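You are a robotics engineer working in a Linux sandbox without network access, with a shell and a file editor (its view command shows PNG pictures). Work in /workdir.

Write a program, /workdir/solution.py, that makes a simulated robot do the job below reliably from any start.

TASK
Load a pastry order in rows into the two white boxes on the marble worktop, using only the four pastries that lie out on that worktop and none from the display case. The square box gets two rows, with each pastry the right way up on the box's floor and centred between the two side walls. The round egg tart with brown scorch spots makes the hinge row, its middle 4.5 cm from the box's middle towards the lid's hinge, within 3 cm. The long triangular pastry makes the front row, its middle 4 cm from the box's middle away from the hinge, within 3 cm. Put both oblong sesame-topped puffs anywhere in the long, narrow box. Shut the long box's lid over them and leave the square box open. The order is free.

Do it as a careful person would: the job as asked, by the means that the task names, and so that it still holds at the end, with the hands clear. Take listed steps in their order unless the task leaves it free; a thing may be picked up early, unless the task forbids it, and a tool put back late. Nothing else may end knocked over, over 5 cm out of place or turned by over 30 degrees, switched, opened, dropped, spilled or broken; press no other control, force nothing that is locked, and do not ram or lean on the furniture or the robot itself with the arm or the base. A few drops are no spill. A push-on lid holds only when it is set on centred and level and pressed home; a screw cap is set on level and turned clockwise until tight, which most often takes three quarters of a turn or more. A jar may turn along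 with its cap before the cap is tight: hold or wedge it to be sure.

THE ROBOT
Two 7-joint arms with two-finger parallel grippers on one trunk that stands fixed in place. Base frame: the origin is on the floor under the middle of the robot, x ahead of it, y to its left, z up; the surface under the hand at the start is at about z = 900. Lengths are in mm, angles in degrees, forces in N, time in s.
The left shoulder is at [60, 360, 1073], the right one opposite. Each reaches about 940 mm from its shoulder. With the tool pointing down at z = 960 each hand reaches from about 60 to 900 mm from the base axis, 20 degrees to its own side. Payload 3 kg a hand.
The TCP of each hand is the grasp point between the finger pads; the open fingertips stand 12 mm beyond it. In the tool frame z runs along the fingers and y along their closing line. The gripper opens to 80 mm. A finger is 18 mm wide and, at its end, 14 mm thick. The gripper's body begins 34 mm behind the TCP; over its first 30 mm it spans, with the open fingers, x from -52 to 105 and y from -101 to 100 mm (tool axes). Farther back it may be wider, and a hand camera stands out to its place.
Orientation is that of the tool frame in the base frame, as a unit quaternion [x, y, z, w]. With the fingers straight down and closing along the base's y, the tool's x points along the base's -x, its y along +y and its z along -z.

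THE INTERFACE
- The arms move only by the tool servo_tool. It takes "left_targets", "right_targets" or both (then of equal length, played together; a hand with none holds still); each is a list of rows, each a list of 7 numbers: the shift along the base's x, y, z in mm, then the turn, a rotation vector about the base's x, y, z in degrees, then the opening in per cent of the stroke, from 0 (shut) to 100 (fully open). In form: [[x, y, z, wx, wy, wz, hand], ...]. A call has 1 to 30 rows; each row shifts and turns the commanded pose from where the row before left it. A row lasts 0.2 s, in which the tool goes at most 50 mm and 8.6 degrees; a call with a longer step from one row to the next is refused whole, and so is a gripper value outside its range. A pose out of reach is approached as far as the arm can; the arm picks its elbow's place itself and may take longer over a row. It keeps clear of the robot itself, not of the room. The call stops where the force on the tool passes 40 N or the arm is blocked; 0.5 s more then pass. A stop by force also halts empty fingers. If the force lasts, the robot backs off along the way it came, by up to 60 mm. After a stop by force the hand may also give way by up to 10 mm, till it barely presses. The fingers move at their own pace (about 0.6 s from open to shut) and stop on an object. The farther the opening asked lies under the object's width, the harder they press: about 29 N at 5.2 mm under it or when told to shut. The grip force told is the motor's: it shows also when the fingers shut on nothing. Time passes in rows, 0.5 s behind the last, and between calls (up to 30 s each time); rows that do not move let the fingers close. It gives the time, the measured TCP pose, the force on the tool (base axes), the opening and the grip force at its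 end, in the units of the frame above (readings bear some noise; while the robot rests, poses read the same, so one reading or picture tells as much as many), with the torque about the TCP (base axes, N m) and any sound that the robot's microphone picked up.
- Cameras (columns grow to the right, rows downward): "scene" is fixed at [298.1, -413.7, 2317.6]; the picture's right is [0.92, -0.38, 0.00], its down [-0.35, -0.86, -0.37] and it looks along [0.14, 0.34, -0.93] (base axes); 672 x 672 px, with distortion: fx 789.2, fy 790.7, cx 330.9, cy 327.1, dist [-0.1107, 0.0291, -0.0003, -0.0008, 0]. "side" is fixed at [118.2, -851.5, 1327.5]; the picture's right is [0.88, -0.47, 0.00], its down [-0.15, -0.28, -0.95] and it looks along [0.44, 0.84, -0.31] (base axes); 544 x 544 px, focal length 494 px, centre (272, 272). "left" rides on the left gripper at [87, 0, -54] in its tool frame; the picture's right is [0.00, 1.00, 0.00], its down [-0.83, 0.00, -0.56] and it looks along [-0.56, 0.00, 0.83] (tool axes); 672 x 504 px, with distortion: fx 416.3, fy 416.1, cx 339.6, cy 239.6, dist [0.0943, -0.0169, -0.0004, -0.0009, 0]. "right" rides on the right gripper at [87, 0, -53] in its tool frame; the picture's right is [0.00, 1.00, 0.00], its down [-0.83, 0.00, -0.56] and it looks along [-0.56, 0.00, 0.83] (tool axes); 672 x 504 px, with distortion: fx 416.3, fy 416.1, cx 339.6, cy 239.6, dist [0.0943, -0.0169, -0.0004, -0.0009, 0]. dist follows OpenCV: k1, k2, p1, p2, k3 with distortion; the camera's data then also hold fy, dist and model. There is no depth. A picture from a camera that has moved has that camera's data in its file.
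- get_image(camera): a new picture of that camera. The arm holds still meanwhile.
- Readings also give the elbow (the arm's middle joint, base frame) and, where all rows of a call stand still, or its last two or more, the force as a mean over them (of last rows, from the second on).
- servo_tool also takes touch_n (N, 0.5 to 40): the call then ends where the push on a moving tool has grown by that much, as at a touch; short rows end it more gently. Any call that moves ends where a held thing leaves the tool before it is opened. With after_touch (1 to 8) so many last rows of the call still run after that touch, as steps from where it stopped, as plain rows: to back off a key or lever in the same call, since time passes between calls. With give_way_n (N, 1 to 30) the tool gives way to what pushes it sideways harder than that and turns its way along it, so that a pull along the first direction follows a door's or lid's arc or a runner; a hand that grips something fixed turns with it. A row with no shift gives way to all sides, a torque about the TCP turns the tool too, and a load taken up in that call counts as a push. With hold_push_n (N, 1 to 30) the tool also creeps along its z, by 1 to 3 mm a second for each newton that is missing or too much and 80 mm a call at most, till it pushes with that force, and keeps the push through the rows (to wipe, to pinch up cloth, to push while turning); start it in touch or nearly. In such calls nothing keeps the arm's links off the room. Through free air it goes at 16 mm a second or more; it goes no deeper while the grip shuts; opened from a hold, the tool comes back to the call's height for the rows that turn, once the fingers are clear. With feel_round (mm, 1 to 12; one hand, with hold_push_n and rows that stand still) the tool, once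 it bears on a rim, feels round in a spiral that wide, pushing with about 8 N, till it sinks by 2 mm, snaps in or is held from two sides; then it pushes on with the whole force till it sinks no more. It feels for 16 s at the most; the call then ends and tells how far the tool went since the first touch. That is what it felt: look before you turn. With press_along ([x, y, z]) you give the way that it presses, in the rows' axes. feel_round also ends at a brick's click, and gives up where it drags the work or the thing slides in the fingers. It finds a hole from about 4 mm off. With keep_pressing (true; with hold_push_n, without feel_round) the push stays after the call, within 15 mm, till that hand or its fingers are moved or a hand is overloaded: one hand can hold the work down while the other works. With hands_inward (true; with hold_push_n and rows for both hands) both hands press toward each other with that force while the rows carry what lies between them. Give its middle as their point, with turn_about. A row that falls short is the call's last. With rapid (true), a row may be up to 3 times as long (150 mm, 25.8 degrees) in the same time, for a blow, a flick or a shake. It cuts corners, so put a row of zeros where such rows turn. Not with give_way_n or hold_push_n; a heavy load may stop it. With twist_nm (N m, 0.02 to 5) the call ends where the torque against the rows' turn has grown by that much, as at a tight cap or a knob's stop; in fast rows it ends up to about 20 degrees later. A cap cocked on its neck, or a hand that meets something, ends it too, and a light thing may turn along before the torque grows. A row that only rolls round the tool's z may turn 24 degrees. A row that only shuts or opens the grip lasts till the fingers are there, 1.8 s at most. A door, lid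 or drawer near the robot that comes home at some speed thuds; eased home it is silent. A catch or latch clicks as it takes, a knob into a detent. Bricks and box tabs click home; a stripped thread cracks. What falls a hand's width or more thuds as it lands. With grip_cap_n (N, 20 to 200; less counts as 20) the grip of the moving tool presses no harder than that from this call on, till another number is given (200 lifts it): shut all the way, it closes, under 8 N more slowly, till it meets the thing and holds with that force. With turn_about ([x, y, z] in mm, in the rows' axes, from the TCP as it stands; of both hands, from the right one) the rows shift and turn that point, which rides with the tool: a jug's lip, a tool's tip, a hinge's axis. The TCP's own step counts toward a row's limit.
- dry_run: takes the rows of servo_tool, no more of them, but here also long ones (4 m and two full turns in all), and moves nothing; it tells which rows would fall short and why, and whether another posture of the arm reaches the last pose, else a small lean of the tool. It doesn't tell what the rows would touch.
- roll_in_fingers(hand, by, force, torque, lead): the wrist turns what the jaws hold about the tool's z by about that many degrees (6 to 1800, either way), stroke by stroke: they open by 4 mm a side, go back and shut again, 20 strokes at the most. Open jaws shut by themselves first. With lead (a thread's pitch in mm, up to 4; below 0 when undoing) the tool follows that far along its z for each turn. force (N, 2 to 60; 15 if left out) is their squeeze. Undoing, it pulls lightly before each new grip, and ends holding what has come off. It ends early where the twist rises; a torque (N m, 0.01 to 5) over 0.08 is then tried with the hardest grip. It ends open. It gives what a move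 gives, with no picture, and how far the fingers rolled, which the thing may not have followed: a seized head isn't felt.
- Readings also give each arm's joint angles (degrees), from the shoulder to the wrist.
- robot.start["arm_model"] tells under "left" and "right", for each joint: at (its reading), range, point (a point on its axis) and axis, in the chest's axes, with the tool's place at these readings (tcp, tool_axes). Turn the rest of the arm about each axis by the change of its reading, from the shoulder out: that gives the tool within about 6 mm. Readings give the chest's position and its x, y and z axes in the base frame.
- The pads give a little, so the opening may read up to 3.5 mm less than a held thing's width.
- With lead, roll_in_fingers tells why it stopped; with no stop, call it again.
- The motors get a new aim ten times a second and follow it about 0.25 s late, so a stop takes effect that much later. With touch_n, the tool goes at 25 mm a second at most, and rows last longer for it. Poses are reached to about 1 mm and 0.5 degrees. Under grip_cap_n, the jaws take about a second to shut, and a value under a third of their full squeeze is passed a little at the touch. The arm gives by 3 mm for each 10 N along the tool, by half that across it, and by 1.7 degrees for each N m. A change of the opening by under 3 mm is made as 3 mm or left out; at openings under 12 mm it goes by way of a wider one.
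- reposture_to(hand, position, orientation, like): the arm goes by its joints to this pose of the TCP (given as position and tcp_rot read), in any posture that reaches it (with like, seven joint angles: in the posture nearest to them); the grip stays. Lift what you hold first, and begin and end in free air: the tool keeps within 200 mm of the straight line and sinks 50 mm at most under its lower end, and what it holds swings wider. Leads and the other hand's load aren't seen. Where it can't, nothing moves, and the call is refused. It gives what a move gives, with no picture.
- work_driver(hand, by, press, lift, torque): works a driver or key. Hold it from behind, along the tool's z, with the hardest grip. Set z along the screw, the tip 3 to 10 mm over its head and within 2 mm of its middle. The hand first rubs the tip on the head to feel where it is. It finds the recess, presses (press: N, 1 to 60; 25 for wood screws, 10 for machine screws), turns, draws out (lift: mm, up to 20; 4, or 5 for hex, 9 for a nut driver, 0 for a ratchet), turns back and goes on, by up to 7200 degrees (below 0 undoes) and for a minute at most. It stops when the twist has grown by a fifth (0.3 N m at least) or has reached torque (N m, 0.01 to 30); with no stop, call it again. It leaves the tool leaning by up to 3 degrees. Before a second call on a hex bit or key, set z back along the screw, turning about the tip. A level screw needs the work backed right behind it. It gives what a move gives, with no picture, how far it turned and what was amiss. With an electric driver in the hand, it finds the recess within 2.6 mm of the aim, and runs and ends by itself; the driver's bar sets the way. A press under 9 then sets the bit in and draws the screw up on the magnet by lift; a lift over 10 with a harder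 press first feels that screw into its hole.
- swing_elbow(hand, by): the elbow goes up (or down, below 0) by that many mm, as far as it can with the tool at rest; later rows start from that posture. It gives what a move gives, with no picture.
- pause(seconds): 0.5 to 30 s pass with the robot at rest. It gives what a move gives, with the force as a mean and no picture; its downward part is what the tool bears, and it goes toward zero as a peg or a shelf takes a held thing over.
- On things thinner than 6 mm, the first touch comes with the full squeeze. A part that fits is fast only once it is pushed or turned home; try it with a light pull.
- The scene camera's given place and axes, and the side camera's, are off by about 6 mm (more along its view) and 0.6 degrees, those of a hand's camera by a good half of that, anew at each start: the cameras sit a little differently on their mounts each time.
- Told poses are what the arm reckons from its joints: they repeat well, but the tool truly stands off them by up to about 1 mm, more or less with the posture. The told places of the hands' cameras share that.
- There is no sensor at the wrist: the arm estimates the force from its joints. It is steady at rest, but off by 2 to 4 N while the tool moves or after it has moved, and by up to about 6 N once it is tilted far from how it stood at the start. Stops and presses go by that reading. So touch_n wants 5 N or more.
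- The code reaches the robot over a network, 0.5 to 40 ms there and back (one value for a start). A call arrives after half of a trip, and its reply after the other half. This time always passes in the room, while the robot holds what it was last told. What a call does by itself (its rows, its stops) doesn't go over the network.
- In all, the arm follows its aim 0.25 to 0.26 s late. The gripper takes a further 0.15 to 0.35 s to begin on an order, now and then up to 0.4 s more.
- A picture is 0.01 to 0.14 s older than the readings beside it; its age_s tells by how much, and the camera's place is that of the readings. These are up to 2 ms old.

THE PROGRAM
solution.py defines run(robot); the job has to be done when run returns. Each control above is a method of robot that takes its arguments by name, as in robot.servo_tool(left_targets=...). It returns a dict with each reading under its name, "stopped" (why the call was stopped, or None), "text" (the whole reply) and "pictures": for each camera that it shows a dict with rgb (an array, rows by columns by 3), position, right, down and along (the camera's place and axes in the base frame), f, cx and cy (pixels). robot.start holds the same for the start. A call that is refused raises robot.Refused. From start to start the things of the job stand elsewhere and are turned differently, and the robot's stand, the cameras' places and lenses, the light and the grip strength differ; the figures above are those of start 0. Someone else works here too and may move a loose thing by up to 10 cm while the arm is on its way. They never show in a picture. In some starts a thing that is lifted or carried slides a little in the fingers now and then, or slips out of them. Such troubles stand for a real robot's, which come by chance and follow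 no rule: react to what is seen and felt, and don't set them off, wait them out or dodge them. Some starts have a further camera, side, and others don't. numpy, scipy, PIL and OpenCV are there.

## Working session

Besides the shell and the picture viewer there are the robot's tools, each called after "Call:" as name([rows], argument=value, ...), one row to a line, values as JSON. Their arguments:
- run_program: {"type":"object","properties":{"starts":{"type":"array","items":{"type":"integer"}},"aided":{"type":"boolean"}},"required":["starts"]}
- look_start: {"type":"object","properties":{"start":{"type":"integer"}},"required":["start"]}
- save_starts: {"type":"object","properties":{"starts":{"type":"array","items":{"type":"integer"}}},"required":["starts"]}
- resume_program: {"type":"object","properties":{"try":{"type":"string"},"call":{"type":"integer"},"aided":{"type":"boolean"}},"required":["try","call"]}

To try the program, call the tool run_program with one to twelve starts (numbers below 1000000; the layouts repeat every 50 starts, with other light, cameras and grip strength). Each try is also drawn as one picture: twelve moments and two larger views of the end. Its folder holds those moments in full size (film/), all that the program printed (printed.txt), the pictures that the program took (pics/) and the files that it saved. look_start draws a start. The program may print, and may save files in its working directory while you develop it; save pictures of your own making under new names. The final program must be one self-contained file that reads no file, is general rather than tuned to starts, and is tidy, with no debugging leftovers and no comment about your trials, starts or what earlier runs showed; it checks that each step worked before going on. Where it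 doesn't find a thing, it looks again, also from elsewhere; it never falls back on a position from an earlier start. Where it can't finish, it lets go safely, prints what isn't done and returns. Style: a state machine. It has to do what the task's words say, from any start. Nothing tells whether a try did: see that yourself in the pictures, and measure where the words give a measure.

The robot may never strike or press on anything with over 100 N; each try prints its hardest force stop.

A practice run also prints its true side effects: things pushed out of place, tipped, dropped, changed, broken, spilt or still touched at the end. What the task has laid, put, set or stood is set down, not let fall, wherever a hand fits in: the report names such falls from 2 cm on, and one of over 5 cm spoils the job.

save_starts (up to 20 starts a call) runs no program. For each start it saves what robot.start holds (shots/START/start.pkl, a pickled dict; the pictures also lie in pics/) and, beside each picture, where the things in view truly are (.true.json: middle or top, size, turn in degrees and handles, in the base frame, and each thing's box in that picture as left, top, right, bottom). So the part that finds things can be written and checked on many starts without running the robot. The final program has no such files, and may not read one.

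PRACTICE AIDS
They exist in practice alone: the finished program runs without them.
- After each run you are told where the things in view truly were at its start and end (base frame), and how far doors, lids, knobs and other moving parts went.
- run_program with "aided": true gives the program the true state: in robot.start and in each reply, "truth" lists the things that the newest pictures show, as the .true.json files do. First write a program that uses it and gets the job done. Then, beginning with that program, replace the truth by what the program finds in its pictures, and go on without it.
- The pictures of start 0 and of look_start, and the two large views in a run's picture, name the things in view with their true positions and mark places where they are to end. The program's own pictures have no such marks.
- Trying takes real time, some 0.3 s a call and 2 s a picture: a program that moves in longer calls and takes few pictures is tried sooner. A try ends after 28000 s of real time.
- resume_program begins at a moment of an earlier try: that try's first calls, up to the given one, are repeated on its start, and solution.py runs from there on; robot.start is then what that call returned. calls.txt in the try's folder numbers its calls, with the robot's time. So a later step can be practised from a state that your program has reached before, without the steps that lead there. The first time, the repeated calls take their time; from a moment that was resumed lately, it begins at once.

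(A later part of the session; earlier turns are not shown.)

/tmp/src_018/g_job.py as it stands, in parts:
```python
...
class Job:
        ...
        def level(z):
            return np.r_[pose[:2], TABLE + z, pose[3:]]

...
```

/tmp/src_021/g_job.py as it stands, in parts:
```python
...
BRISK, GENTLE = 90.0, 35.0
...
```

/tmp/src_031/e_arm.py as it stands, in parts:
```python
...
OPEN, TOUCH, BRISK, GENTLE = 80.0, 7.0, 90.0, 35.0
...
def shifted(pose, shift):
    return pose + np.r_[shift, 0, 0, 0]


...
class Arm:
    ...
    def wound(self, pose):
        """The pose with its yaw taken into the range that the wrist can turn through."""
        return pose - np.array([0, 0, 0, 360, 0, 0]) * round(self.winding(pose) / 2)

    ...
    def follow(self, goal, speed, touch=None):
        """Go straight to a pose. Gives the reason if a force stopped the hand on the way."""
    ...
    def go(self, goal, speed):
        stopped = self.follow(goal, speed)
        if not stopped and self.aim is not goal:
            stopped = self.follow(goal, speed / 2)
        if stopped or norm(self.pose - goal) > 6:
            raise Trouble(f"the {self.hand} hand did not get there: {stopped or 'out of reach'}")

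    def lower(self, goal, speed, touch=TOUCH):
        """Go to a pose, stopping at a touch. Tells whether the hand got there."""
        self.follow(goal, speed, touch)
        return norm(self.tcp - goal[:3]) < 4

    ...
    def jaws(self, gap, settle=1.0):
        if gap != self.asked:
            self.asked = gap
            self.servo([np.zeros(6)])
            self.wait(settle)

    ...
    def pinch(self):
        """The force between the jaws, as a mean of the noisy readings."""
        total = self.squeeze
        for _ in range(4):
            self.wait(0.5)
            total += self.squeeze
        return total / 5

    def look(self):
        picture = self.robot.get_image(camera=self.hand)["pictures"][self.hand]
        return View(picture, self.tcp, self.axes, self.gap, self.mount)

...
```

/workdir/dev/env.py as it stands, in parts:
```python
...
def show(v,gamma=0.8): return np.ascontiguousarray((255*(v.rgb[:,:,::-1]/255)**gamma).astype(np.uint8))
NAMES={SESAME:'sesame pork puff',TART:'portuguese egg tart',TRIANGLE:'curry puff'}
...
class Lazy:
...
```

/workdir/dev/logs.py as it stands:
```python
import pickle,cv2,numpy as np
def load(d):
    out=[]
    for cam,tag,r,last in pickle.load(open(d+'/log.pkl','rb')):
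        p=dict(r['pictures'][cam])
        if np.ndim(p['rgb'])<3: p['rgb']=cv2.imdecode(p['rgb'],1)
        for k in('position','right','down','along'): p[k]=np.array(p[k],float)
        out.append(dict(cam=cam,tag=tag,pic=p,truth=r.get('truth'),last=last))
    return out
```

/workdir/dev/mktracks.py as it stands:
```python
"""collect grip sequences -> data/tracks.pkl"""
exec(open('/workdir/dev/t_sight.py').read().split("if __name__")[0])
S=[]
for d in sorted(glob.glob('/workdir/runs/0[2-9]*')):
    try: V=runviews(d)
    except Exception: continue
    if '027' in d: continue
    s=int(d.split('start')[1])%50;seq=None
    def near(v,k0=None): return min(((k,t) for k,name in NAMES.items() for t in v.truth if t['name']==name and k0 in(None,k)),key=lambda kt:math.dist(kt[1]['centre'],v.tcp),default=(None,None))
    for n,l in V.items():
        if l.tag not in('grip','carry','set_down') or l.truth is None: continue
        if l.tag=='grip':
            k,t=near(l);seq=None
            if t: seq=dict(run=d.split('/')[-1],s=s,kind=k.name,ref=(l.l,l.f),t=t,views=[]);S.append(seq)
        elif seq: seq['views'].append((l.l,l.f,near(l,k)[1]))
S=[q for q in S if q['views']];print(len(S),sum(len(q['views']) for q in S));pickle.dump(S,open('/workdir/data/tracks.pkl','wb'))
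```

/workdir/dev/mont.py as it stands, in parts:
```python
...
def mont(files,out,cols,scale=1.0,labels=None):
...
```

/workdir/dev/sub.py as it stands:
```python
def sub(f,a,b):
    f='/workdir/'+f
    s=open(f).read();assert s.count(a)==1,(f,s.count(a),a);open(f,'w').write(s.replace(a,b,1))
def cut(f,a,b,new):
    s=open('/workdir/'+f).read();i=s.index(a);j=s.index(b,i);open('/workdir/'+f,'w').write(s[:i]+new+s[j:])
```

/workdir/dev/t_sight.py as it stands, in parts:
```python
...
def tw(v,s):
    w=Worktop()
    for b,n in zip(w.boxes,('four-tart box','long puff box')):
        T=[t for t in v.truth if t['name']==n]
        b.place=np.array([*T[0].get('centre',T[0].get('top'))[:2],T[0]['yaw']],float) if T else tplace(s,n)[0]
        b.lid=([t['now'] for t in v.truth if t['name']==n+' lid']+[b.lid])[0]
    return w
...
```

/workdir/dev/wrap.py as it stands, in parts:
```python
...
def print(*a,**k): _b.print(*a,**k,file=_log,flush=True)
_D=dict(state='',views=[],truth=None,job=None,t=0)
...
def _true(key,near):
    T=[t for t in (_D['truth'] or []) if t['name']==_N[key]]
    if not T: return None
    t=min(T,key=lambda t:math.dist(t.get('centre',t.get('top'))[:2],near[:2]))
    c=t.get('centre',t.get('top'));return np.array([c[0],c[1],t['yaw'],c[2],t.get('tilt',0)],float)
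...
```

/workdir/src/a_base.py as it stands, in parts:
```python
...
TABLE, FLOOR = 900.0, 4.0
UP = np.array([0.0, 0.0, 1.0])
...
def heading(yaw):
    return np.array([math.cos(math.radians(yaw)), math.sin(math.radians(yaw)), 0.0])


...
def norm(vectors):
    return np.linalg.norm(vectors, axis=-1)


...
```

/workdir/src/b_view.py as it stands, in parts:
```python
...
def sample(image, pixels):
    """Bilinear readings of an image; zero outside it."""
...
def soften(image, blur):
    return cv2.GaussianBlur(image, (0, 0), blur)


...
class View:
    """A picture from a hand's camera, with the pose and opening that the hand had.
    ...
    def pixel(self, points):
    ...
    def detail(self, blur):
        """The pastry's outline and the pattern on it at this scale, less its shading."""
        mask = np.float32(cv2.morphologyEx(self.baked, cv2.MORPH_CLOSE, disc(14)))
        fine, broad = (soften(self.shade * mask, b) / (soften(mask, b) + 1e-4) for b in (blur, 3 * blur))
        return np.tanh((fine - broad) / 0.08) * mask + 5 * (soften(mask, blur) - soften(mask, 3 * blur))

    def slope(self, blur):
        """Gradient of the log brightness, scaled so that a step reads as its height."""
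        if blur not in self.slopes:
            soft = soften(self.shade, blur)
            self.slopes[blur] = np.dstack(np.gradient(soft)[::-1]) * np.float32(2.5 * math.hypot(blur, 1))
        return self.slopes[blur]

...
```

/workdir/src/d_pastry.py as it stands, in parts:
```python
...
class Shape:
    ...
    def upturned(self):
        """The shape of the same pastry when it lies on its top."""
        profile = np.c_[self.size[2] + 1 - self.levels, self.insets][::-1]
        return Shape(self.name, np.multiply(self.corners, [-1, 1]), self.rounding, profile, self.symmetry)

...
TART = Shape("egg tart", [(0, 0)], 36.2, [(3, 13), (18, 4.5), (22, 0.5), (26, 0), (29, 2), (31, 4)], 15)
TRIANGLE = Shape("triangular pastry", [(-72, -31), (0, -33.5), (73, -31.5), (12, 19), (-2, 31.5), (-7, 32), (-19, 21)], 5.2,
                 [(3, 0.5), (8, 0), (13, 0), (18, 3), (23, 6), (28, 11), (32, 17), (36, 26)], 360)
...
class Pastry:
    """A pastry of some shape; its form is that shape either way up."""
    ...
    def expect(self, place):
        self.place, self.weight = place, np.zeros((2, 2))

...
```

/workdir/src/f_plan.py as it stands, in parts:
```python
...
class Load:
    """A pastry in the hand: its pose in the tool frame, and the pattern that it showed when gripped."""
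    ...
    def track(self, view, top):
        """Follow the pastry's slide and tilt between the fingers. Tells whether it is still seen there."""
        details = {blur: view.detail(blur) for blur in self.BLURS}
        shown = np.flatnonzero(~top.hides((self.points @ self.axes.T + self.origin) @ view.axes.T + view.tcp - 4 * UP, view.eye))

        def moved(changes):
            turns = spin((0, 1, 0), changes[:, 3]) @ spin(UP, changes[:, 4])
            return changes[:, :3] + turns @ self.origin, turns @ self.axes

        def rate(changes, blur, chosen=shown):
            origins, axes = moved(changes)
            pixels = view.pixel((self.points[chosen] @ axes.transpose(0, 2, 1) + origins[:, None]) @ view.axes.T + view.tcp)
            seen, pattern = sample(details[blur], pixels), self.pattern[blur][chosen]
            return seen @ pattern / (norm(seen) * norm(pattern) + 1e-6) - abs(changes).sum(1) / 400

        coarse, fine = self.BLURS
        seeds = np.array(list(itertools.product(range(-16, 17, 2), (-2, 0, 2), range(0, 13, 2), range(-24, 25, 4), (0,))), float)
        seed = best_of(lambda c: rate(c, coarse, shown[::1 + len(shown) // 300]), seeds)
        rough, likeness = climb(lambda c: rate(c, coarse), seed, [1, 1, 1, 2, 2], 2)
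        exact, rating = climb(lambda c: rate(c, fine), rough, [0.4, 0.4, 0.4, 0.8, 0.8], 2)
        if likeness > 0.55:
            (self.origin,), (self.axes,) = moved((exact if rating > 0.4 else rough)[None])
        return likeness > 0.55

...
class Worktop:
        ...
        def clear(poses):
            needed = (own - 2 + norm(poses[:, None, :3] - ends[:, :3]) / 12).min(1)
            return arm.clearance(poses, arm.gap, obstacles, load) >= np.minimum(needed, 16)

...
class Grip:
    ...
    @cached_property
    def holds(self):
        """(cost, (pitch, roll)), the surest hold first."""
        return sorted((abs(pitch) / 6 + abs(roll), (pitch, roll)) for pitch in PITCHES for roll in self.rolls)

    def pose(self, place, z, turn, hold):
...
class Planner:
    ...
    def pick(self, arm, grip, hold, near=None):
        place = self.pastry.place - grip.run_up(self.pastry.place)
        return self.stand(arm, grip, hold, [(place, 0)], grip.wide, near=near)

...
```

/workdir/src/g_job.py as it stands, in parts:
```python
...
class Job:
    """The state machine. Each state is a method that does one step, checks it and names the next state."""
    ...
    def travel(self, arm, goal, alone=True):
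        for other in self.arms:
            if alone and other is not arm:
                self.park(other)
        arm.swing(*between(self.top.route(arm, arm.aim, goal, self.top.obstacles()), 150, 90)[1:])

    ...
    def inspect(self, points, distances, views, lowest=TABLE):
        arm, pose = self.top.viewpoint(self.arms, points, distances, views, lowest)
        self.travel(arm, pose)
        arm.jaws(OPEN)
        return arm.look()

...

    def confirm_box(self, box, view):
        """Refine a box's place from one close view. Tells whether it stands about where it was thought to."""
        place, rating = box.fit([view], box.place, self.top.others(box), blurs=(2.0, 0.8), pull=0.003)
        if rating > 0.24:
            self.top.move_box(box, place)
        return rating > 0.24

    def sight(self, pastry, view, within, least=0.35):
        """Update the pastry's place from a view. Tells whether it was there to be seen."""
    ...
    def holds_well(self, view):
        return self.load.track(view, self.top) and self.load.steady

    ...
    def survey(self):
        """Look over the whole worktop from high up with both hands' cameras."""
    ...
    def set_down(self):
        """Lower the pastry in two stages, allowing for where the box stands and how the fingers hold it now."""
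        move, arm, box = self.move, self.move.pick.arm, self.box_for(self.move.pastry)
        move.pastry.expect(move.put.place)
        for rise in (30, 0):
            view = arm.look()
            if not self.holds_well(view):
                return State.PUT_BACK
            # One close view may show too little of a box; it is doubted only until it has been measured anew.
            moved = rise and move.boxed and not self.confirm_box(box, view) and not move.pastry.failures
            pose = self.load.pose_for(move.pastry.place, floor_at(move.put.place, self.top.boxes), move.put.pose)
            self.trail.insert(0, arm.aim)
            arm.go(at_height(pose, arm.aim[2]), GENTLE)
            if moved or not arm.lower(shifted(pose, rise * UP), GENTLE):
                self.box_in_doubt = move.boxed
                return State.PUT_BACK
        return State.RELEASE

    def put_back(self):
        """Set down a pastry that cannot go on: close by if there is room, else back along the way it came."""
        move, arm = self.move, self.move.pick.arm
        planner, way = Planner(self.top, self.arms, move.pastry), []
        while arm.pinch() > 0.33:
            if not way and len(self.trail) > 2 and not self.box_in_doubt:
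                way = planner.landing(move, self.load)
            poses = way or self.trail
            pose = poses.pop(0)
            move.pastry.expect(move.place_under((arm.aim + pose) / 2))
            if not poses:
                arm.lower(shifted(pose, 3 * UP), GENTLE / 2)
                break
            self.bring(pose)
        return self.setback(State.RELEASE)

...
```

```bash
cd /workdir && export OMP_NUM_THREADS=1 OPENBLAS_NUM_THREADS=1 && cat > dev/t_track.py <<'E'
"""python dev/t_track.py variantfile [step]"""
exec(open('/workdir/dev/t_sight.py').read().split("if __name__")[0])
_c=climb;C=[]
def climb(*a):
    r=_c(*a);C.append(r[1]);return r
exec(open(sys.argv[1]).read())
R=[];t0=time.time()
for q in pickle.load(open('/workdir/data/tracks.pkl','rb'))[::int((sys.argv[2:]+[1])[0])]:
    k=[k for k in NAMES if k.name==q['kind']][0];t=q['t'];v=Lazy(*q['ref'])()
    if t.get('tilt',0)>20: continue
    try: L=Load(k,np.r_[t['centre'][:2],TABLE],t['yaw'],v);c0=(t['centre']-v.tcp)@v.axes
    except Trouble: print('noshow',q['run'],v.n);continue
    for l,f,t in q['views']:
        v=Lazy(l,f)();C.clear();ok=L.track(v,tw(v,q['s']))
        slid=norm((t['centre']-v.tcp)@v.axes-c0) if t else 999;c=v.tcp+v.axes@(L.origin+L.axes@(k.size[2]/2*UP))
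        R.append((q['run'],v.n,k.name[:3],round(C[0],2),bool(ok),bool(L.steady),round(slid),t.get('tilt',0) if t else 0,round(float(norm(c-t['centre'])),1) if t else 999,round(np.degrees(np.arccos(min(1,L.level@L.axes[:,2]))))))
        if R[-1][6]>12 or R[-1][7]>20: break
good=[r for r in R if r[6]<=6 and r[7]<=8];bad=[r for r in R if r[6]>12 or r[7]>20]
print(len(good),len(bad),f'{time.time()-t0:.0f}s')
for k in('ses','egg','tri'): G=[r for r in good if r[2]==k];print(k,'like',np.percentile([r[3] for r in G],[0,2,10,50]),'err',np.percentile([r[8] for r in G],[50,90,98,100]),'alarms',sum(not(r[4] and r[5]) for r in G))
print('bad',sorted((r[3],r[2],int(r[5])) for r in bad)[::-1][:8]);print('mid',[r[2:] for r in R if r not in good and r not in bad])
print('worst',[r[:4] for r in sorted(good,key=lambda r:r[3])[:4]],[r[:3]+r[8:] for r in sorted(good,key=lambda r:-r[8])[:4]])
E
echo > /tmp/v0.py; cat > /tmp/v1.py <<'E'
def detail(self, blur):
    red, _, blue = self.tint
    mask = soften(np.clip((red - blue - 0.25) / 0.35, 0, 1), 1.5)
    mask = cv2.morphologyEx(mask, cv2.MORPH_CLOSE, np.ones((25,25)))
    fine, broad = (soften(self.shade * mask, b) / (soften(mask, b) + 1e-4) for b in (blur, 3 * blur))
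    return np.tanh((fine - broad) / 0.08) * mask + 5 * (soften(mask, blur) - soften(mask, 3 * blur))
View.detail=detail
E
(python dev/t_track.py /tmp/v0.py > /tmp/o0 2>&1 &  python dev/t_track.py /tmp/v1.py > /tmp/o1 2>&1; wait); cat /tmp/o0 /tmp/o1
```

```text
803 20 261s
ses like [0.33 0.54 0.81 0.92] err [0.9 1.6 2.1 3.1] alarms 9
egg like [0.7  0.72 0.82 0.96] err [ 0.8   1.85  4.   16.  ] alarms 1
tri like [0.67 0.75 0.86 0.96] err [0.7  1.22 1.72 2.5 ] alarms 0
bad [(0.91, 'tri', 0), (0.91, 'egg', 0), (0.91, 'egg', 0), (0.88, 'tri', 0), (0.88, 'egg', 0), (0.87, 'tri', 0), (0.87, 'tri', 0), (0.86, 'tri', 0)]
mid [('ses', 0.64, True, True, 2, 13, 6.0, 4)]
worst [('034_start6', 289, 'ses', 0.33), ('034_start6', 362, 'ses', 0.39), ('034_start6', 616, 'ses', 0.41), ('034_start11', 198, 'ses', 0.46)] [('029_start9', 521, 'egg', 16.0, 1), ('034_start12', 458, 'egg', 9.5, 13), ('034_start12', 455, 'egg', 8.3, 13), ('034_start12', 452, 'egg', 4.7, 7)]
803 20 250s
ses like [0.65 0.75 0.81 0.91] err [0.8  1.4  2.05 3.2 ] alarms 0
egg like [0.65 0.68 0.8  0.95] err [ 0.8   2.   18.04 24.2 ] alarms 5
tri like [0.78 0.82 0.88 0.96] err [0.7 1.2 1.5 1.8] alarms 0
bad [(0.91, 'tri', 0), (0.9, 'egg', 0), (0.9, 'egg', 0), (0.89, 'tri', 0), (0.87, 'tri', 0), (0.87, 'tri', 0), (0.87, 'egg', 0), (0.86, 'tri', 0)]
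mid [('ses', 0.57, True, True, 2, 13, 6.3, 3)]
worst [('029_start9', 589, 'egg', 0.65), ('034_start6', 289, 'ses', 0.65), ('029_start36', 506, 'egg', 0.66), ('034_start12', 452, 'egg', 0.66)] [('029_start9', 521, 'egg', 24.2, 13), ('029_start9', 518, 'egg', 23.9, 0), ('029_start9', 592, 'egg', 21.7, 0), ('029_start9', 589, 'egg', 21.4, 0)]
```

```bash
cd /workdir && export OMP_NUM_THREADS=1 OPENBLAS_NUM_THREADS=1 && cat > /tmp/t.py <<'E'
exec(open('/workdir/dev/env.py').read());exec(open(sys.argv[1]).read())
ims=[];ds=[]
for q in pickle.load(open('/workdir/data/tracks.pkl','rb')):
    for l,f,t in q['views']:
        if (q['run'],l['n']) in(('029_start9',518),('034_start12',452),('026_start8',201)):
            for v in(Lazy(*q['ref'])(),Lazy(l,f)()):
                ims.append(show(v,0.6));ds.append(cv2.cvtColor(np.uint8(np.clip(128+60*v.detail(9.0),0,255)),cv2.COLOR_GRAY2BGR))
mont(ims+ds,'/tmp/m.png',6,0.36,['']*12)
E
python /tmp/t.py /tmp/v1.py
```

```text
(no output)
```

View /tmp/m.png

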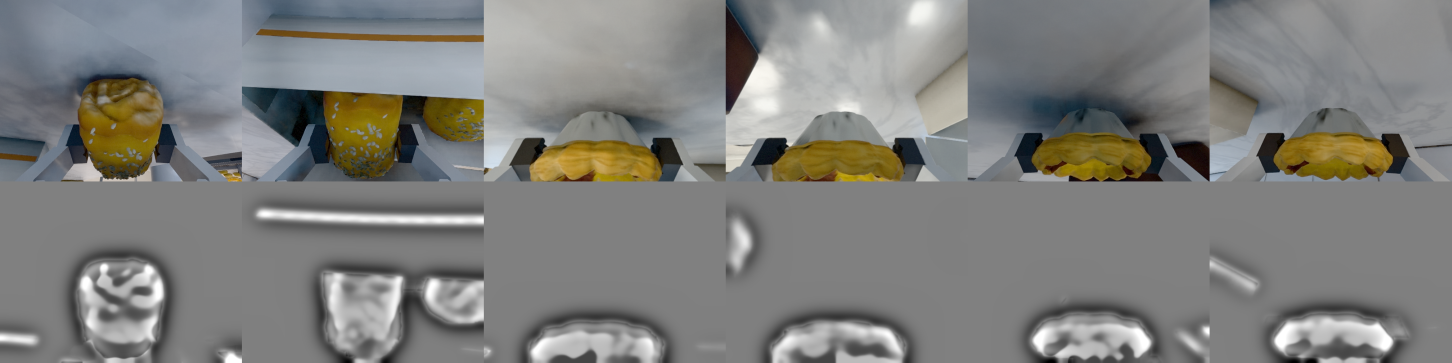

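```bash
cd /workdir && export OMP_NUM_THREADS=1 OPENBLAS_NUM_THREADS=1 && cat > /tmp/v2.py <<'E'
def detail(self, blur):
    red, _, blue = self.tint
    mask = soften(np.clip((red - blue - 0.25) / 0.35, 0, 1), 1.5)
    mask = cv2.morphologyEx(mask, cv2.MORPH_CLOSE, np.ones((25,25)))
    fine, broad = (soften(self.shade * mask, b) / (soften(mask, b) + 1e-4) for b in (blur, 3 * blur))
    return np.tanh((fine - broad) / 0.08) * mask + 2*blur * (soften(mask, blur) - soften(mask, 3 * blur))
View.detail=detail
E
cat > /tmp/v3.py <<'E'
def detail(self, blur):
    red, _, blue = self.tint
    mask = soften(np.clip((red - blue - 0.25) / 0.35, 0, 1), 1.5)
    fine, broad = (soften(self.shade * mask, b) / (soften(mask, b) + 1e-4) for b in (blur, 3 * blur))
    return np.tanh((fine - broad) / 0.08) * mask + 1.5*blur * (soften(mask, blur) - soften(mask, 3 * blur))
View.detail=detail
E
(python dev/t_track.py /tmp/v2.py > /tmp/o0 2>&1 &  python dev/t_track.py /tmp/v3.py > /tmp/o1 2>&1; wait); cat /tmp/o0 /tmp/o1
```

```text
803 20 250s
ses like [0.66 0.69 0.82 0.95] err [0.9  1.7  2.34 6.2 ] alarms 0
egg like [0.89 0.91 0.94 0.99] err [0.8  1.55 2.63 3.9 ] alarms 0
tri like [0.84 0.86 0.93 0.98] err [0.7  1.12 1.5  1.8 ] alarms 0
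bad [(0.93, 'tri', 0), (0.91, 'tri', 0), (0.91, 'tri', 0), (0.9, 'tri', 0), (0.9, 'tri', 0), (0.9, 'tri', 0), (0.9, 'egg', 0), (0.89, 'tri', 0)]
mid [('ses', 0.81, True, True, 2, 13, 5.2, 0)]
worst [('020_start15', 416, 'ses', 0.66), ('031_start18', 196, 'ses', 0.66), ('031_start18', 199, 'ses', 0.67), ('031_start18', 202, 'ses', 0.67)] [('034_start6', 286, 'ses', 6.2, 1), ('034_start6', 283, 'ses', 6.0, 1), ('034_start6', 289, 'ses', 4.9, 1), ('031_start35', 200, 'ses', 4.0, 7)]
803 20 248s
ses like [0.46 0.68 0.8  0.93] err [0.8 1.5 2.2 6.4] alarms 3
egg like [0.89 0.89 0.93 0.98] err [0.8  1.55 3.06 5.1 ] alarms 0
tri like [0.86 0.87 0.94 0.98] err [0.7 1.2 1.5 1.9] alarms 0
bad [(0.93, 'tri', 0), (0.91, 'tri', 0), (0.9, 'tri', 0), (0.9, 'tri', 0), (0.9, 'tri', 0), (0.9, 'tri', 0), (0.9, 'egg', 0), (0.89, 'tri', 0)]
mid [('ses', 0.64, True, True, 2, 13, 6.0, 1)]
worst [('034_start6', 289, 'ses', 0.46), ('034_start6', 362, 'ses', 0.46), ('034_start11', 198, 'ses', 0.52), ('022_start0', 135, 'ses', 0.59)] [('026_start19', 210, 'ses', 6.4, 4), ('029_start9', 521, 'egg', 5.1, 2), ('020_start0', 437, 'egg', 4.6, 2), ('020_start0', 433, 'egg', 4.3, 2)]
```

```bash
cd /workdir && export OMP_NUM_THREADS=1 OPENBLAS_NUM_THREADS=1 && cat > /tmp/e.py <<'E'
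import sys;sys.path.insert(0,'/workdir/dev')
from sub import *
cut('src/b_view.py','''        mask = np.float32(cv2.morphologyEx(self.baked''','''    def slope(''','''        red, _, blue = self.tint
        mask = cv2.morphologyEx(soften(np.clip((red - blue - 0.25) / 0.35, 0, 1), 1.5), cv2.MORPH_CLOSE, np.ones((25, 25)))
        fine, broad = (soften(self.shade * mask, b) / (soften(mask, b) + 1e-4) for b in (blur, 3 * blur))
        return np.tanh((fine - broad) / 0.08) * mask + 1.7 * blur * (soften(mask, blur) - soften(mask, 3 * blur))

''')
cut('src/f_plan.py','''        def rate(changes, blur, chosen=shown):''','''        coarse, fine = self.BLURS''','''        def read(changes, blur, chosen):
            origins, axes = moved(changes)
            points = self.points[chosen] @ axes.transpose(0, 2, 1) + origins[:, None]
            return sample(details[blur], view.pixel(points @ view.axes.T + view.tcp))

        def rate(changes, blur, chosen=shown):
            seen, pattern = read(changes, blur, chosen), self.pattern[blur][chosen]
            return seen @ pattern / (norm(seen) * norm(pattern) + 1e-6) - abs(changes).sum(1) / 400

''')
sub('src/f_plan.py','''        if likeness > 0.55:
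''','''        if rating > 0.65:
            self.pattern[coarse][shown] = read(exact[None], coarse, shown)[0]  # Shadows change on the way.
        if likeness > 0.55:
''')
sub('dev/t_track.py',"print('bad',","print('missed',[r for r in bad if r[4] and r[5]]);print('bad',")
E
python /tmp/e.py; python dev/t_track.py /tmp/v0.py
```

```text
803 20 253s
ses like [0.59 0.74 0.85 0.97] err [0.8 1.5 2.1 9.9] alarms 0
egg like [0.87 0.92 0.95 0.99] err [0.8  1.5  2.46 4.1 ] alarms 0
tri like [0.68 0.88 0.93 0.99] err [0.7  1.12 1.52 2.  ] alarms 0
missed [('028_start15', 397, 'tri', 0.56, True, True, 68, 0, 63.8, 2)]
bad [(0.93, 'tri', 0), (0.91, 'tri', 0), (0.9, 'tri', 0), (0.9, 'tri', 0), (0.9, 'tri', 0), (0.9, 'tri', 0), (0.9, 'egg', 0), (0.89, 'tri', 0)]
mid [('ses', 0.78, True, True, 2, 13, 5.5, 1)]
worst [('034_start3', 141, 'ses', 0.59), ('029_start9', 372, 'tri', 0.68), ('029_start4', 267, 'ses', 0.69), ('020_start15', 349, 'ses', 0.7)] [('029_start4', 267, 'ses', 9.9, 1), ('020_start0', 433, 'egg', 4.1, 2), ('020_start0', 437, 'egg', 4.0, 2), ('020_start0', 431, 'egg', 3.7, 2)]
```

```bash
cd /workdir && export OMP_NUM_THREADS=1 OPENBLAS_NUM_THREADS=1 && cat > /tmp/e.py <<'E'
import sys;sys.path.insert(0,'/workdir/dev')
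from sub import *
cut('src/f_plan.py','''        def read(changes, blur, chosen):''','''        coarse, fine = self.BLURS''','''        def rate(changes, blur, chosen=shown):
            origins, axes = moved(changes)
            pixels = view.pixel((self.points[chosen] @ axes.transpose(0, 2, 1) + origins[:, None]) @ view.axes.T + view.tcp)
            seen, pattern = sample(details[blur], pixels), self.pattern[blur][chosen]
            return seen @ pattern / (norm(seen) * norm(pattern) + 1e-6) - abs(changes).sum(1) / 400

''')
sub('src/f_plan.py','''        if rating > 0.65:
            self.pattern[coarse][shown] = read(exact[None], coarse, shown)[0]  # Shadows change on the way.
''','')
sub('src/g_job.py','''        return self.load.track(view, self.top) and self.load.steady''','''        return self.move.pick.arm.holds() and self.load.track(view, self.top) and self.load.steady''')
sub('src/g_job.py','while arm.pinch() > 0.33:','while arm.holds():')
sub('src/e_arm.py','''    def look(self):''','''    def holds(self):
        return self.squeeze > 0.9 or self.pinch() > 0.33

    def look(self):''')
sub('dev/t_track.py',"[::-1][:8]","[::-1]")
E
python /tmp/e.py; python dev/t_track.py /tmp/v0.py; python dev/see.py 034_start7 323 034_start3 141 029_start4 267
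```

```text
803 20 224s
ses like [0.67 0.7  0.81 0.94] err [0.8  1.5  2.39 4.8 ] alarms 0
egg like [0.88 0.89 0.93 0.98] err [0.8  1.5  2.49 4.1 ] alarms 0
tri like [0.84 0.86 0.93 0.98] err [0.7  1.2  1.52 1.8 ] alarms 0
missed [('028_start15', 397, 'tri', 0.57, True, True, 68, 0, 60.1, 2)]
bad [(0.93, 'tri', 0), (0.91, 'tri', 0), (0.9, 'tri', 0), (0.9, 'tri', 0), (0.9, 'tri', 0), (0.9, 'tri', 0), (0.9, 'egg', 0), (0.89, 'tri', 0), (0.89, 'tri', 0), (0.89, 'egg', 0), (0.87, 'egg', 0), (0.57, 'tri', 1), (0.52, 'tri', 1), (0.49, 'ses', 1), (0.42, 'tri', 1), (0.35, 'ses', 1), (0.27, 'tri', 1), (0.23, 'tri', 1), (0.19, 'ses', 1), (0.1, 'tri', 1)]
mid [('ses', 0.78, True, True, 2, 13, 4.0, 0)]
worst [('020_start15', 416, 'ses', 0.67), ('031_start18', 196, 'ses', 0.67), ('022_start0', 135, 'ses', 0.68), ('031_start18', 199, 'ses', 0.68)] [('034_start6', 289, 'ses', 4.8, 3), ('020_start0', 433, 'egg', 4.1, 2), ('020_start0', 437, 'egg', 4.1, 2), ('034_start6', 283, 'ses', 4.1, 5)]
```

View /tmp/m.png

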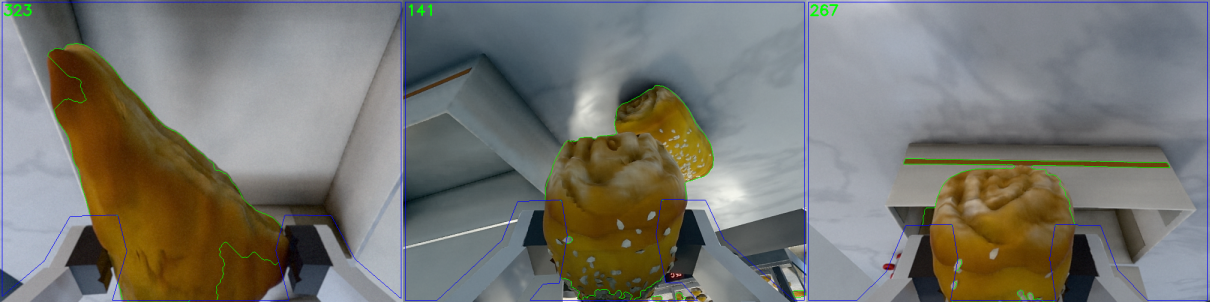

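```bash
cd /workdir && cat > /tmp/e.py <<'E'
import sys;sys.path.insert(0,'/workdir/dev')
from sub import *
sub('src/g_job.py','''    def confirm_box(self, box, view):''','''    def confirm_box(self, box, view, least=0.24):''')
sub('src/g_job.py','''        return rating > 0.24
''','''        return rating > least
''')
sub('src/g_job.py','not self.confirm_box(box, view) and','not self.confirm_box(box, view, 0.16) and')
E
python /tmp/e.py
cat > dev/xr.py <<'E'
QUICK=True
def tr(arm,sh,near):
    arm.look();t=_true(sh,near)
    if t is None:
        _D['truth']=arm.robot.get_image(camera='scene').get('truth');t=_true(sh,near)
    return t
def roll(job,arm,p,way,back,path,pitch=0,gap=16,z0=14,turn=0,speed=25,verbose=True):
    """way: absolute push direction"""
    u=heading(way);pose=arm.wound(np.r_[p.foot-back*u+z0*UP,way+turn,pitch,0])
    job.travel(arm,shifted(pose,70*UP));arm.jaws(gap);arm.go(shifted(pose,30*UP),BRISK);arm.lower(pose,GENTLE)
    for f,z in path:
        s=arm.follow(shifted(pose,f*u+z*UP),speed,TOUCH)
        if verbose: print('X',f,z,s and s[:30],tr(arm,p.shape,p.place),np.array(arm.reply[arm.hand+'_ft_force']))
    arm.go(shifted(arm.aim,40*UP),BRISK)
def relocate(job,p):
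    t=tr(job.arms[0],p.shape,p.place)
    if t is not None: p.expect(np.r_[t[:2],p.place[2]])
    v=job.inspect(p.skin,(200,260),[]);job.sight(p,v,130);print('X seen',p.place,p.form is not p.shape,_true(p.shape,p.place))
E
cat dev/xr.py > /tmp/x.py; cat >> /tmp/x.py <<'E'
def _run(robot):
    job=Job(robot);job.arms[0].go(shifted(job.arms[0].aim,100*UP),BRISK);job.arms[0].jaws(OPEN)
    global QUICK;QUICK=False;job.survey()
    arm=job.arms[0];P=[p for p in job.top.pastries if p.shape is TRIANGLE]
    if not P: P=[Pastry(TRIANGLE,np.array([533,359,95.]))];job.top.pastries+=P
    p=P[0]
    relocate(job,p)
    p.place[:2]+=4*heading(p.place[2])[:2]
    roll(job,arm,p,p.place[2]-90,50,[(6,0),(20,20),(39,41),(62,56),(90,66),(105,66),(122,64)])
    relocate(job,p)
E
dev/mk "$(cat /tmp/x.py)"
```

```text
undefined {'trouble', 'col', 'tocsr'} unused set() long []
built
```

Call:
resume_program(try="034_start12", call=342, aided=true)

```text
start 12: the program ran to its end; ended at 567 s after 87 calls; force stops 0; side effects: curry puff tipped; picture: runs/035_start12/film.png
truly, at the start (base frame, mm): portuguese egg tart middle [711.0, 519.0, 915.0], turned 149.0 degrees; four-tart box top [600.0, 154.0, 901.0], turned 92.0 degrees; curry puff middle [517.0, 401.0, 918.0], turned -91.0 degrees; sesame pork puff middle [492.0, -27.0, 919.0], turned -76.0 degrees; sesame pork puff middle [463.0, -183.0, 919.0], turned -6.0 degrees; long puff box lid middle [606.0, -168.0, 1008.0], turned to 98.0 degrees (shut 0.0, open 115.0); four-tart box lid middle [469.0, 149.0, 1038.0], turned to 115.0 degrees (shut 0.0, open 115.0); long puff box middle [638.0, -216.0, 926.0], turned 34.0 degrees; tongs middle [597.0, -373.0, 915.0], turned -1.0 degrees; four-tart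 box middle [600.0, 154.0, 925.0], turned 92.0 degrees
truly, at the end (base frame, mm): portuguese egg tart middle [711.0, 519.0, 915.0], turned 149.0 degrees; four-tart box top [603.0, 151.0, 901.0], turned 93.0 degrees; curry puff middle [552.0, 365.0, 919.0], turned -90.0 degrees; sesame pork puff middle [669.0, -192.0, 923.0], turned -55.0 degrees; sesame pork puff middle [608.0, -237.0, 923.0], turned 123.0 degrees; long puff box lid middle [641.0, -219.0, 952.0], turned to -0.0 degrees (shut 0.0, open 115.0); four-tart box middle [603.0, 151.0, 925.0], turned 93.0 degrees; four-tart box lid middle [477.0, 144.0, 1041.0], turned to 111.6 degrees (shut 0.0, open 115.0); tea bag sachet middle [709.0, 657.0, 910.0], turned -91.0 degrees; tea bag sachet middle [784.0, 656.0, 910.0], turned -89.0 degrees; tea bag sachet middle [710.0, 737.0, 910.0], turned -92.0 degrees; wooden tea box middle [748.0, 737.0, 930.0], turned -91.0 degrees; tea bag sachet middle [785.0, 736.0, 910.0], turned -90.0 degrees
truly, parts that move: long puff box lid turns from 0 (shut) to 115 (open) degrees: 98 at the start, -0 to 98 on the way, -0 at the end; four-tart box lid turns from 0 (shut) to 115 (open) degrees: 115 at the start, 111.6 to 115 on the way, 111.6 at the end
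```

```bash
cd /workdir && grep -v '^  found' runs/035_start12/out.txt | cut -c1-150 | tail -32
```

```text
    >1 l [546, 352, 1129, -60, 25, 0] off 0.8 0.2 el 2 F [-1.  -1.6  0.2] gap 80.0 sq 0.1
SURVEY call 1 t=448
  sight #60 tri True 0.73 [529.4 356.  101. ] err [  -3.6   -3.  -173. ] z 919 tilt 167 UPTURNED
X seen [529.4 356.  101. ] True [533. 359. -86. 919. 167.]
    >65 l [480, 350, 944, 11, 0, 0] off 0.5 0.1 el 1 F [-0.5 -1.4  0.8] gap 16.0 sq 0.1
    >66 l [480, 350, 914, 11, 0, 0] off 0.8 0.1 el 1 F [ 0.3 -1.1  2.3] gap 16.0 sq 0.1
    >67 l [485, 351, 914, 11, 0, 0] off 0.4 0.1 el 1 F [-0.9 -1.3  0.3] gap 16.0 sq 0.1
X 6 0 None [533. 359. -86. 919. 167.] [-0.9 -1.3  0.3]
    >69 l [499, 354, 934, 11, 0, 0] off 1.1 0.2 el 0 F [-0.3 -2.1 -0.8] gap 16.0 sq 0.0
X 20 20 None [537. 359. -85. 922. 155.] [-0.3 -2.1 -0.8]
    >71 l [518, 358, 955, 11, 0, 0] off 0.7 0.1 el 1 F [ 0.1 -1.5  0.1] gap 16.0 sq 0.1
X 39 41 None [549. 358. -84. 926. 130.] [ 0.1 -1.5  0.1]
    >73 l [540, 362, 970, 11, 0, 0] off 0.9 0.1 el 1 F [-1.3 -1.8  0.7] gap 16.0 sq 0.1
X 62 56 None [560. 362. -86. 929. 118.] [-1.3 -1.8  0.7]
    >75 l [568, 368, 980, 11, 0, 0] off 0.8 0.1 el 0 F [-1.1 -1.2  0. ] gap 16.0 sq 0.1
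X 90 66 None [552. 365. -89. 919. 165.] [-1.1 -1.2  0. ]
    >77 l [583, 370, 980, 11, 0, 0] off 0.5 0.1 el 1 F [-0.6 -0.9  0.6] gap 16.0 sq 0.0
X 105 66 None [552. 365. -90. 919. 167.] [-0.6 -0.9  0.6]
    >79 l [599, 374, 978, 11, 0, 0] off 0.4 0.1 el 1 F [-1.3 -2.1  0. ] gap 16.0 sq 0.0
X 122 64 None [552. 365. -90. 919. 167.] [-1.3 -2.1  0. ]
    >81 l [599, 374, 1018, 11, 0, 0] off 0.9 0.2 el 0 F [-0.8 -1.2  0.2] gap 16.0 sq 0.0
  sight #87 tri True 0.84 [553.7 365.   91.1] err [   1.7    0.  -178.9] z 919 tilt 167 UPTURNED
X seen [553.7 365.   91.1] True [552. 365. -90. 919. 167.]
END calls 87 t 567.4 cpu 15.590575136 MB 389
```

```bash
cd /workdir && cat >> dev/xr.py <<'E'
def setup(robot):
    job=Job(robot);w=job.top
    T=_D['truth']=robot.get_image(camera='scene')['truth']
    return job,w
E
cat dev/xr.py > /tmp/x.py; cat >> /tmp/x.py <<'E'
def _run(robot):
    job,w=setup(robot);w.square.place=np.array([600,154,92.]);w.long.place=np.array([638,-216,34.]);w.long.lid=0
    arm=job.arms[0];p=Pastry(TRIANGLE,np.array([533,359,95.]));p.form=TRIANGLE.upturned;t=Pastry(TART,np.array([711,519,0.]));w.pastries=[p,t]
    roll(job,arm,p,p.place[2]-90,50,[(6,0),(20,18),(39,34),(55,43),(70,48),(85,50),(100,50),(115,50)],gap=12)
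    roll(job,arm,t,180,50,[(6,0),(20,14),(39,30),(55,40),(70,46),(85,50),(100,50)],gap=16,turn=180)
    t.place[:2]=tr(arm,TART,t.place)[:2]
    roll(job,arm,t,0,50,[(6,0),(9,12),(16,26),(28,42),(45,55),(70,63),(90,62),(110,55),(130,45)],gap=16,z0=13)
E
dev/mk "$(cat /tmp/x.py)"
```

```text
undefined {'trouble', 'tocsr', 'col'} unused set() long []
built
```

Call:
resume_program(try="034_start12", call=342, aided=true)

```text
start 12: the program ran to its end; ended at 505 s after 70 calls; force stops 0; side effects: curry puff tipped; picture: runs/036_start12/film.png
truly, at the start (base frame, mm): portuguese egg tart middle [711.0, 519.0, 915.0], turned 149.0 degrees; four-tart box top [600.0, 154.0, 901.0], turned 92.0 degrees; curry puff middle [517.0, 401.0, 918.0], turned -91.0 degrees; sesame pork puff middle [492.0, -27.0, 919.0], turned -76.0 degrees; sesame pork puff middle [463.0, -183.0, 919.0], turned -6.0 degrees; long puff box lid middle [606.0, -168.0, 1008.0], turned to 98.0 degrees (shut 0.0, open 115.0); four-tart box lid middle [469.0, 149.0, 1038.0], turned to 115.0 degrees (shut 0.0, open 115.0); long puff box middle [638.0, -216.0, 926.0], turned 34.0 degrees; tongs middle [597.0, -373.0, 915.0], turned -1.0 degrees; four-tart box middle [600.0, 154.0, 925.0], turned 92.0 degrees
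truly, at the end (base frame, mm): portuguese egg tart middle [690.0, 520.0, 915.0], turned 156.0 degrees; four-tart box top [605.0, 149.0, 901.0], turned 93.0 degrees; curry puff middle [617.0, 361.0, 926.0], turned -86.0 degrees; long puff box lid middle [641.0, -219.0, 952.0], turned to -0.0 degrees (shut 0.0, open 115.0); tea bag sachet middle [709.0, 657.0, 910.0], turned -91.0 degrees; wooden tea box middle [748.0, 737.0, 930.0], turned -91.0 degrees; tea bag sachet middle [785.0, 736.0, 910.0], turned -90.0 degrees; tea bag sachet middle [710.0, 737.0, 910.0], turned -92.0 degrees; tea bag sachet middle [786.0, 816.0, 910.0], turned -90.0 degrees; tea bag sachet middle [711.0, 817.0, 910.0], turned -92.0 degrees; four-tart box middle [605.0, 149.0, 925.0], turned 93.0 degrees; balled grey rag middle [815.0, 959.0, 946.0], turned -91.0 degrees; brown rag tub middle [815.0, 958.0, 933.0], turned -91.0 degrees
truly, parts that move: long puff box lid turns from 0 (shut) to 115 (open) degrees: 98 at the start, -0 to 98 on the way, -0 at the end; four-tart box lid turns from 0 (shut) to 115 (open) degrees: 115 at the start, 113.6 to 115 on the way, 113.6 at the end
```

```bash
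cd /workdir && grep -v '^    [>~]' $(ls -d runs/* | tail -1)/out.txt | cut -c1-110
```

```text
X 6 0 None [533. 359. -86. 919. 167.] [-1.2 -1.5  0. ]
X 20 18 None [540. 359. -84. 923. 150.] [-0.5 -1.1 -0.4]
X 39 34 None [551. 359. -84. 927. 127.] [-2.  -1.4 -0.4]
X 55 43 None [563. 358. -83. 929. 119.] [-0.3 -1.4  1.4]
X 70 48 None [578. 358. -83. 929. 120.] [-1.3 -0.8  1. ]
X 85 50 None [593. 359. -84. 929. 120.] [-1.  -1.1  0.1]
X 100 50 None [607. 361. -84. 929. 120.] [-2.7 -1.8  1.8]
X 115 50 None [623. 362. -86. 929. 120.] [-1.  -1.4  0.6]
    STOP stopped in row 5 (left hand): the force on the tool changed by as much as was asked; the c
    STOP stopped in row 3 (left hand): the force on the tool changed by as much as was asked; the c
X 6 0 stopped in row 3 (left hand):  [711. 519. 149. 915.   0.] [-1.2 -2.   2.4]
X 20 14 None [697. 519. 152. 915.   0.] [ 0.5 -0.4  0. ]
X 39 30 None [683. 519. 155. 915.   0.] [ 0.  -0.9  0.4]
X 55 40 None [682. 519. 155. 915.   0.] [ 0.8 -1.9  1. ]
X 70 46 None [682. 519. 155. 915.   0.] [ 1.4 -2.2 -0.1]
X 85 50 None [682. 519. 155. 915.   0.] [0.4 0.  0.1]
X 100 50 None [682. 519. 155. 915.   0.] [ 0.8 -2.1  1.2]
X 6 0 None [682. 519. 155. 915.   0.] [-0.4 -1.2  0.3]
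X 9 12 None [684. 519. 155. 915.   0.] [-0.9 -2.   0.6]
X 16 26 None [690. 520. 156. 915.   0.] [-1.3 -0.5  0.1]
X 28 42 None [690. 520. 156. 915.   0.] [-0.4 -0.5 -0.1]
X 45 55 None [690. 520. 156. 915.   0.] [-1.2 -2.2  0.8]
X 70 63 None [690. 520. 156. 915.   0.] [-1.5 -1.2  1.2]
X 90 62 None [690. 520. 156. 915.   0.] [-0.8 -2.7 -0.5]
X 110 55 None [690. 520. 156. 915.   0.] [ 0.1 -2.1  0.3]
X 130 45 None [690. 520. 156. 915.   0.] [-0.8 -1.1  0.5]
END calls 70 t 505.1 cpu 1.017048412 MB 117
```

```bash
cd /workdir && export OMP_NUM_THREADS=1 && cat > /tmp/t.py <<'E'
exec(open('/workdir/dev/env.py').read())
S=TRIANGLE.upturned.skin;u=heading(46);P=np.c_[S@u,S[:,2]-1];print(P[:,0].min(),P[:,0].max(),(S@heading(136))[P[:,0].argmin()])
M=np.array([P[:,0].min()+12,8.]);Q=np.vstack([P,M,[-7,22]])
for th in range(0,121):
    if th%10==0: print(th,Q[-2].round(),Q[-1].round(),Q[:-2][Q[:-2,1].argmin()].round())
    c=Q[:-2][Q[:-2,1].argmin()];a=-np.radians(1);Q=(Q-c)@np.array([[np.cos(a),np.sin(a)],[-np.sin(a),np.cos(a)]])+c;Q[:,1]-=Q[:-2,1].min()
E
python /tmp/t.py
```

```text
-78.18602767030313 33.51398623530364 31.539227240317242
0 [-66.   8.] [-7. 22.] [-11.   0.]
10 [-64.  21.] [-3. 24.] [7. 0.]
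20 [-59.  33.] [ 1. 26.] [7. 0.]
30 [-52.  45.] [ 6. 27.] [17.  0.]
40 [-43.  57.] [11. 29.] [24.  0.]
50 [-33.  68.] [16. 32.] [31.  0.]
60 [-20.  79.] [22. 35.] [43.  0.]
70 [-5. 89.] [28. 38.] [43.  0.]
80 [11. 96.] [35. 40.] [43.  0.]
90 [ 28. 100.] [42. 41.] [43.  0.]
100 [ 46. 102.] [49. 41.] [53.  0.]
110 [ 64. 102.] [57. 41.] [53.  0.]
120 [81. 98.] [64. 40.] [53.  0.]
```

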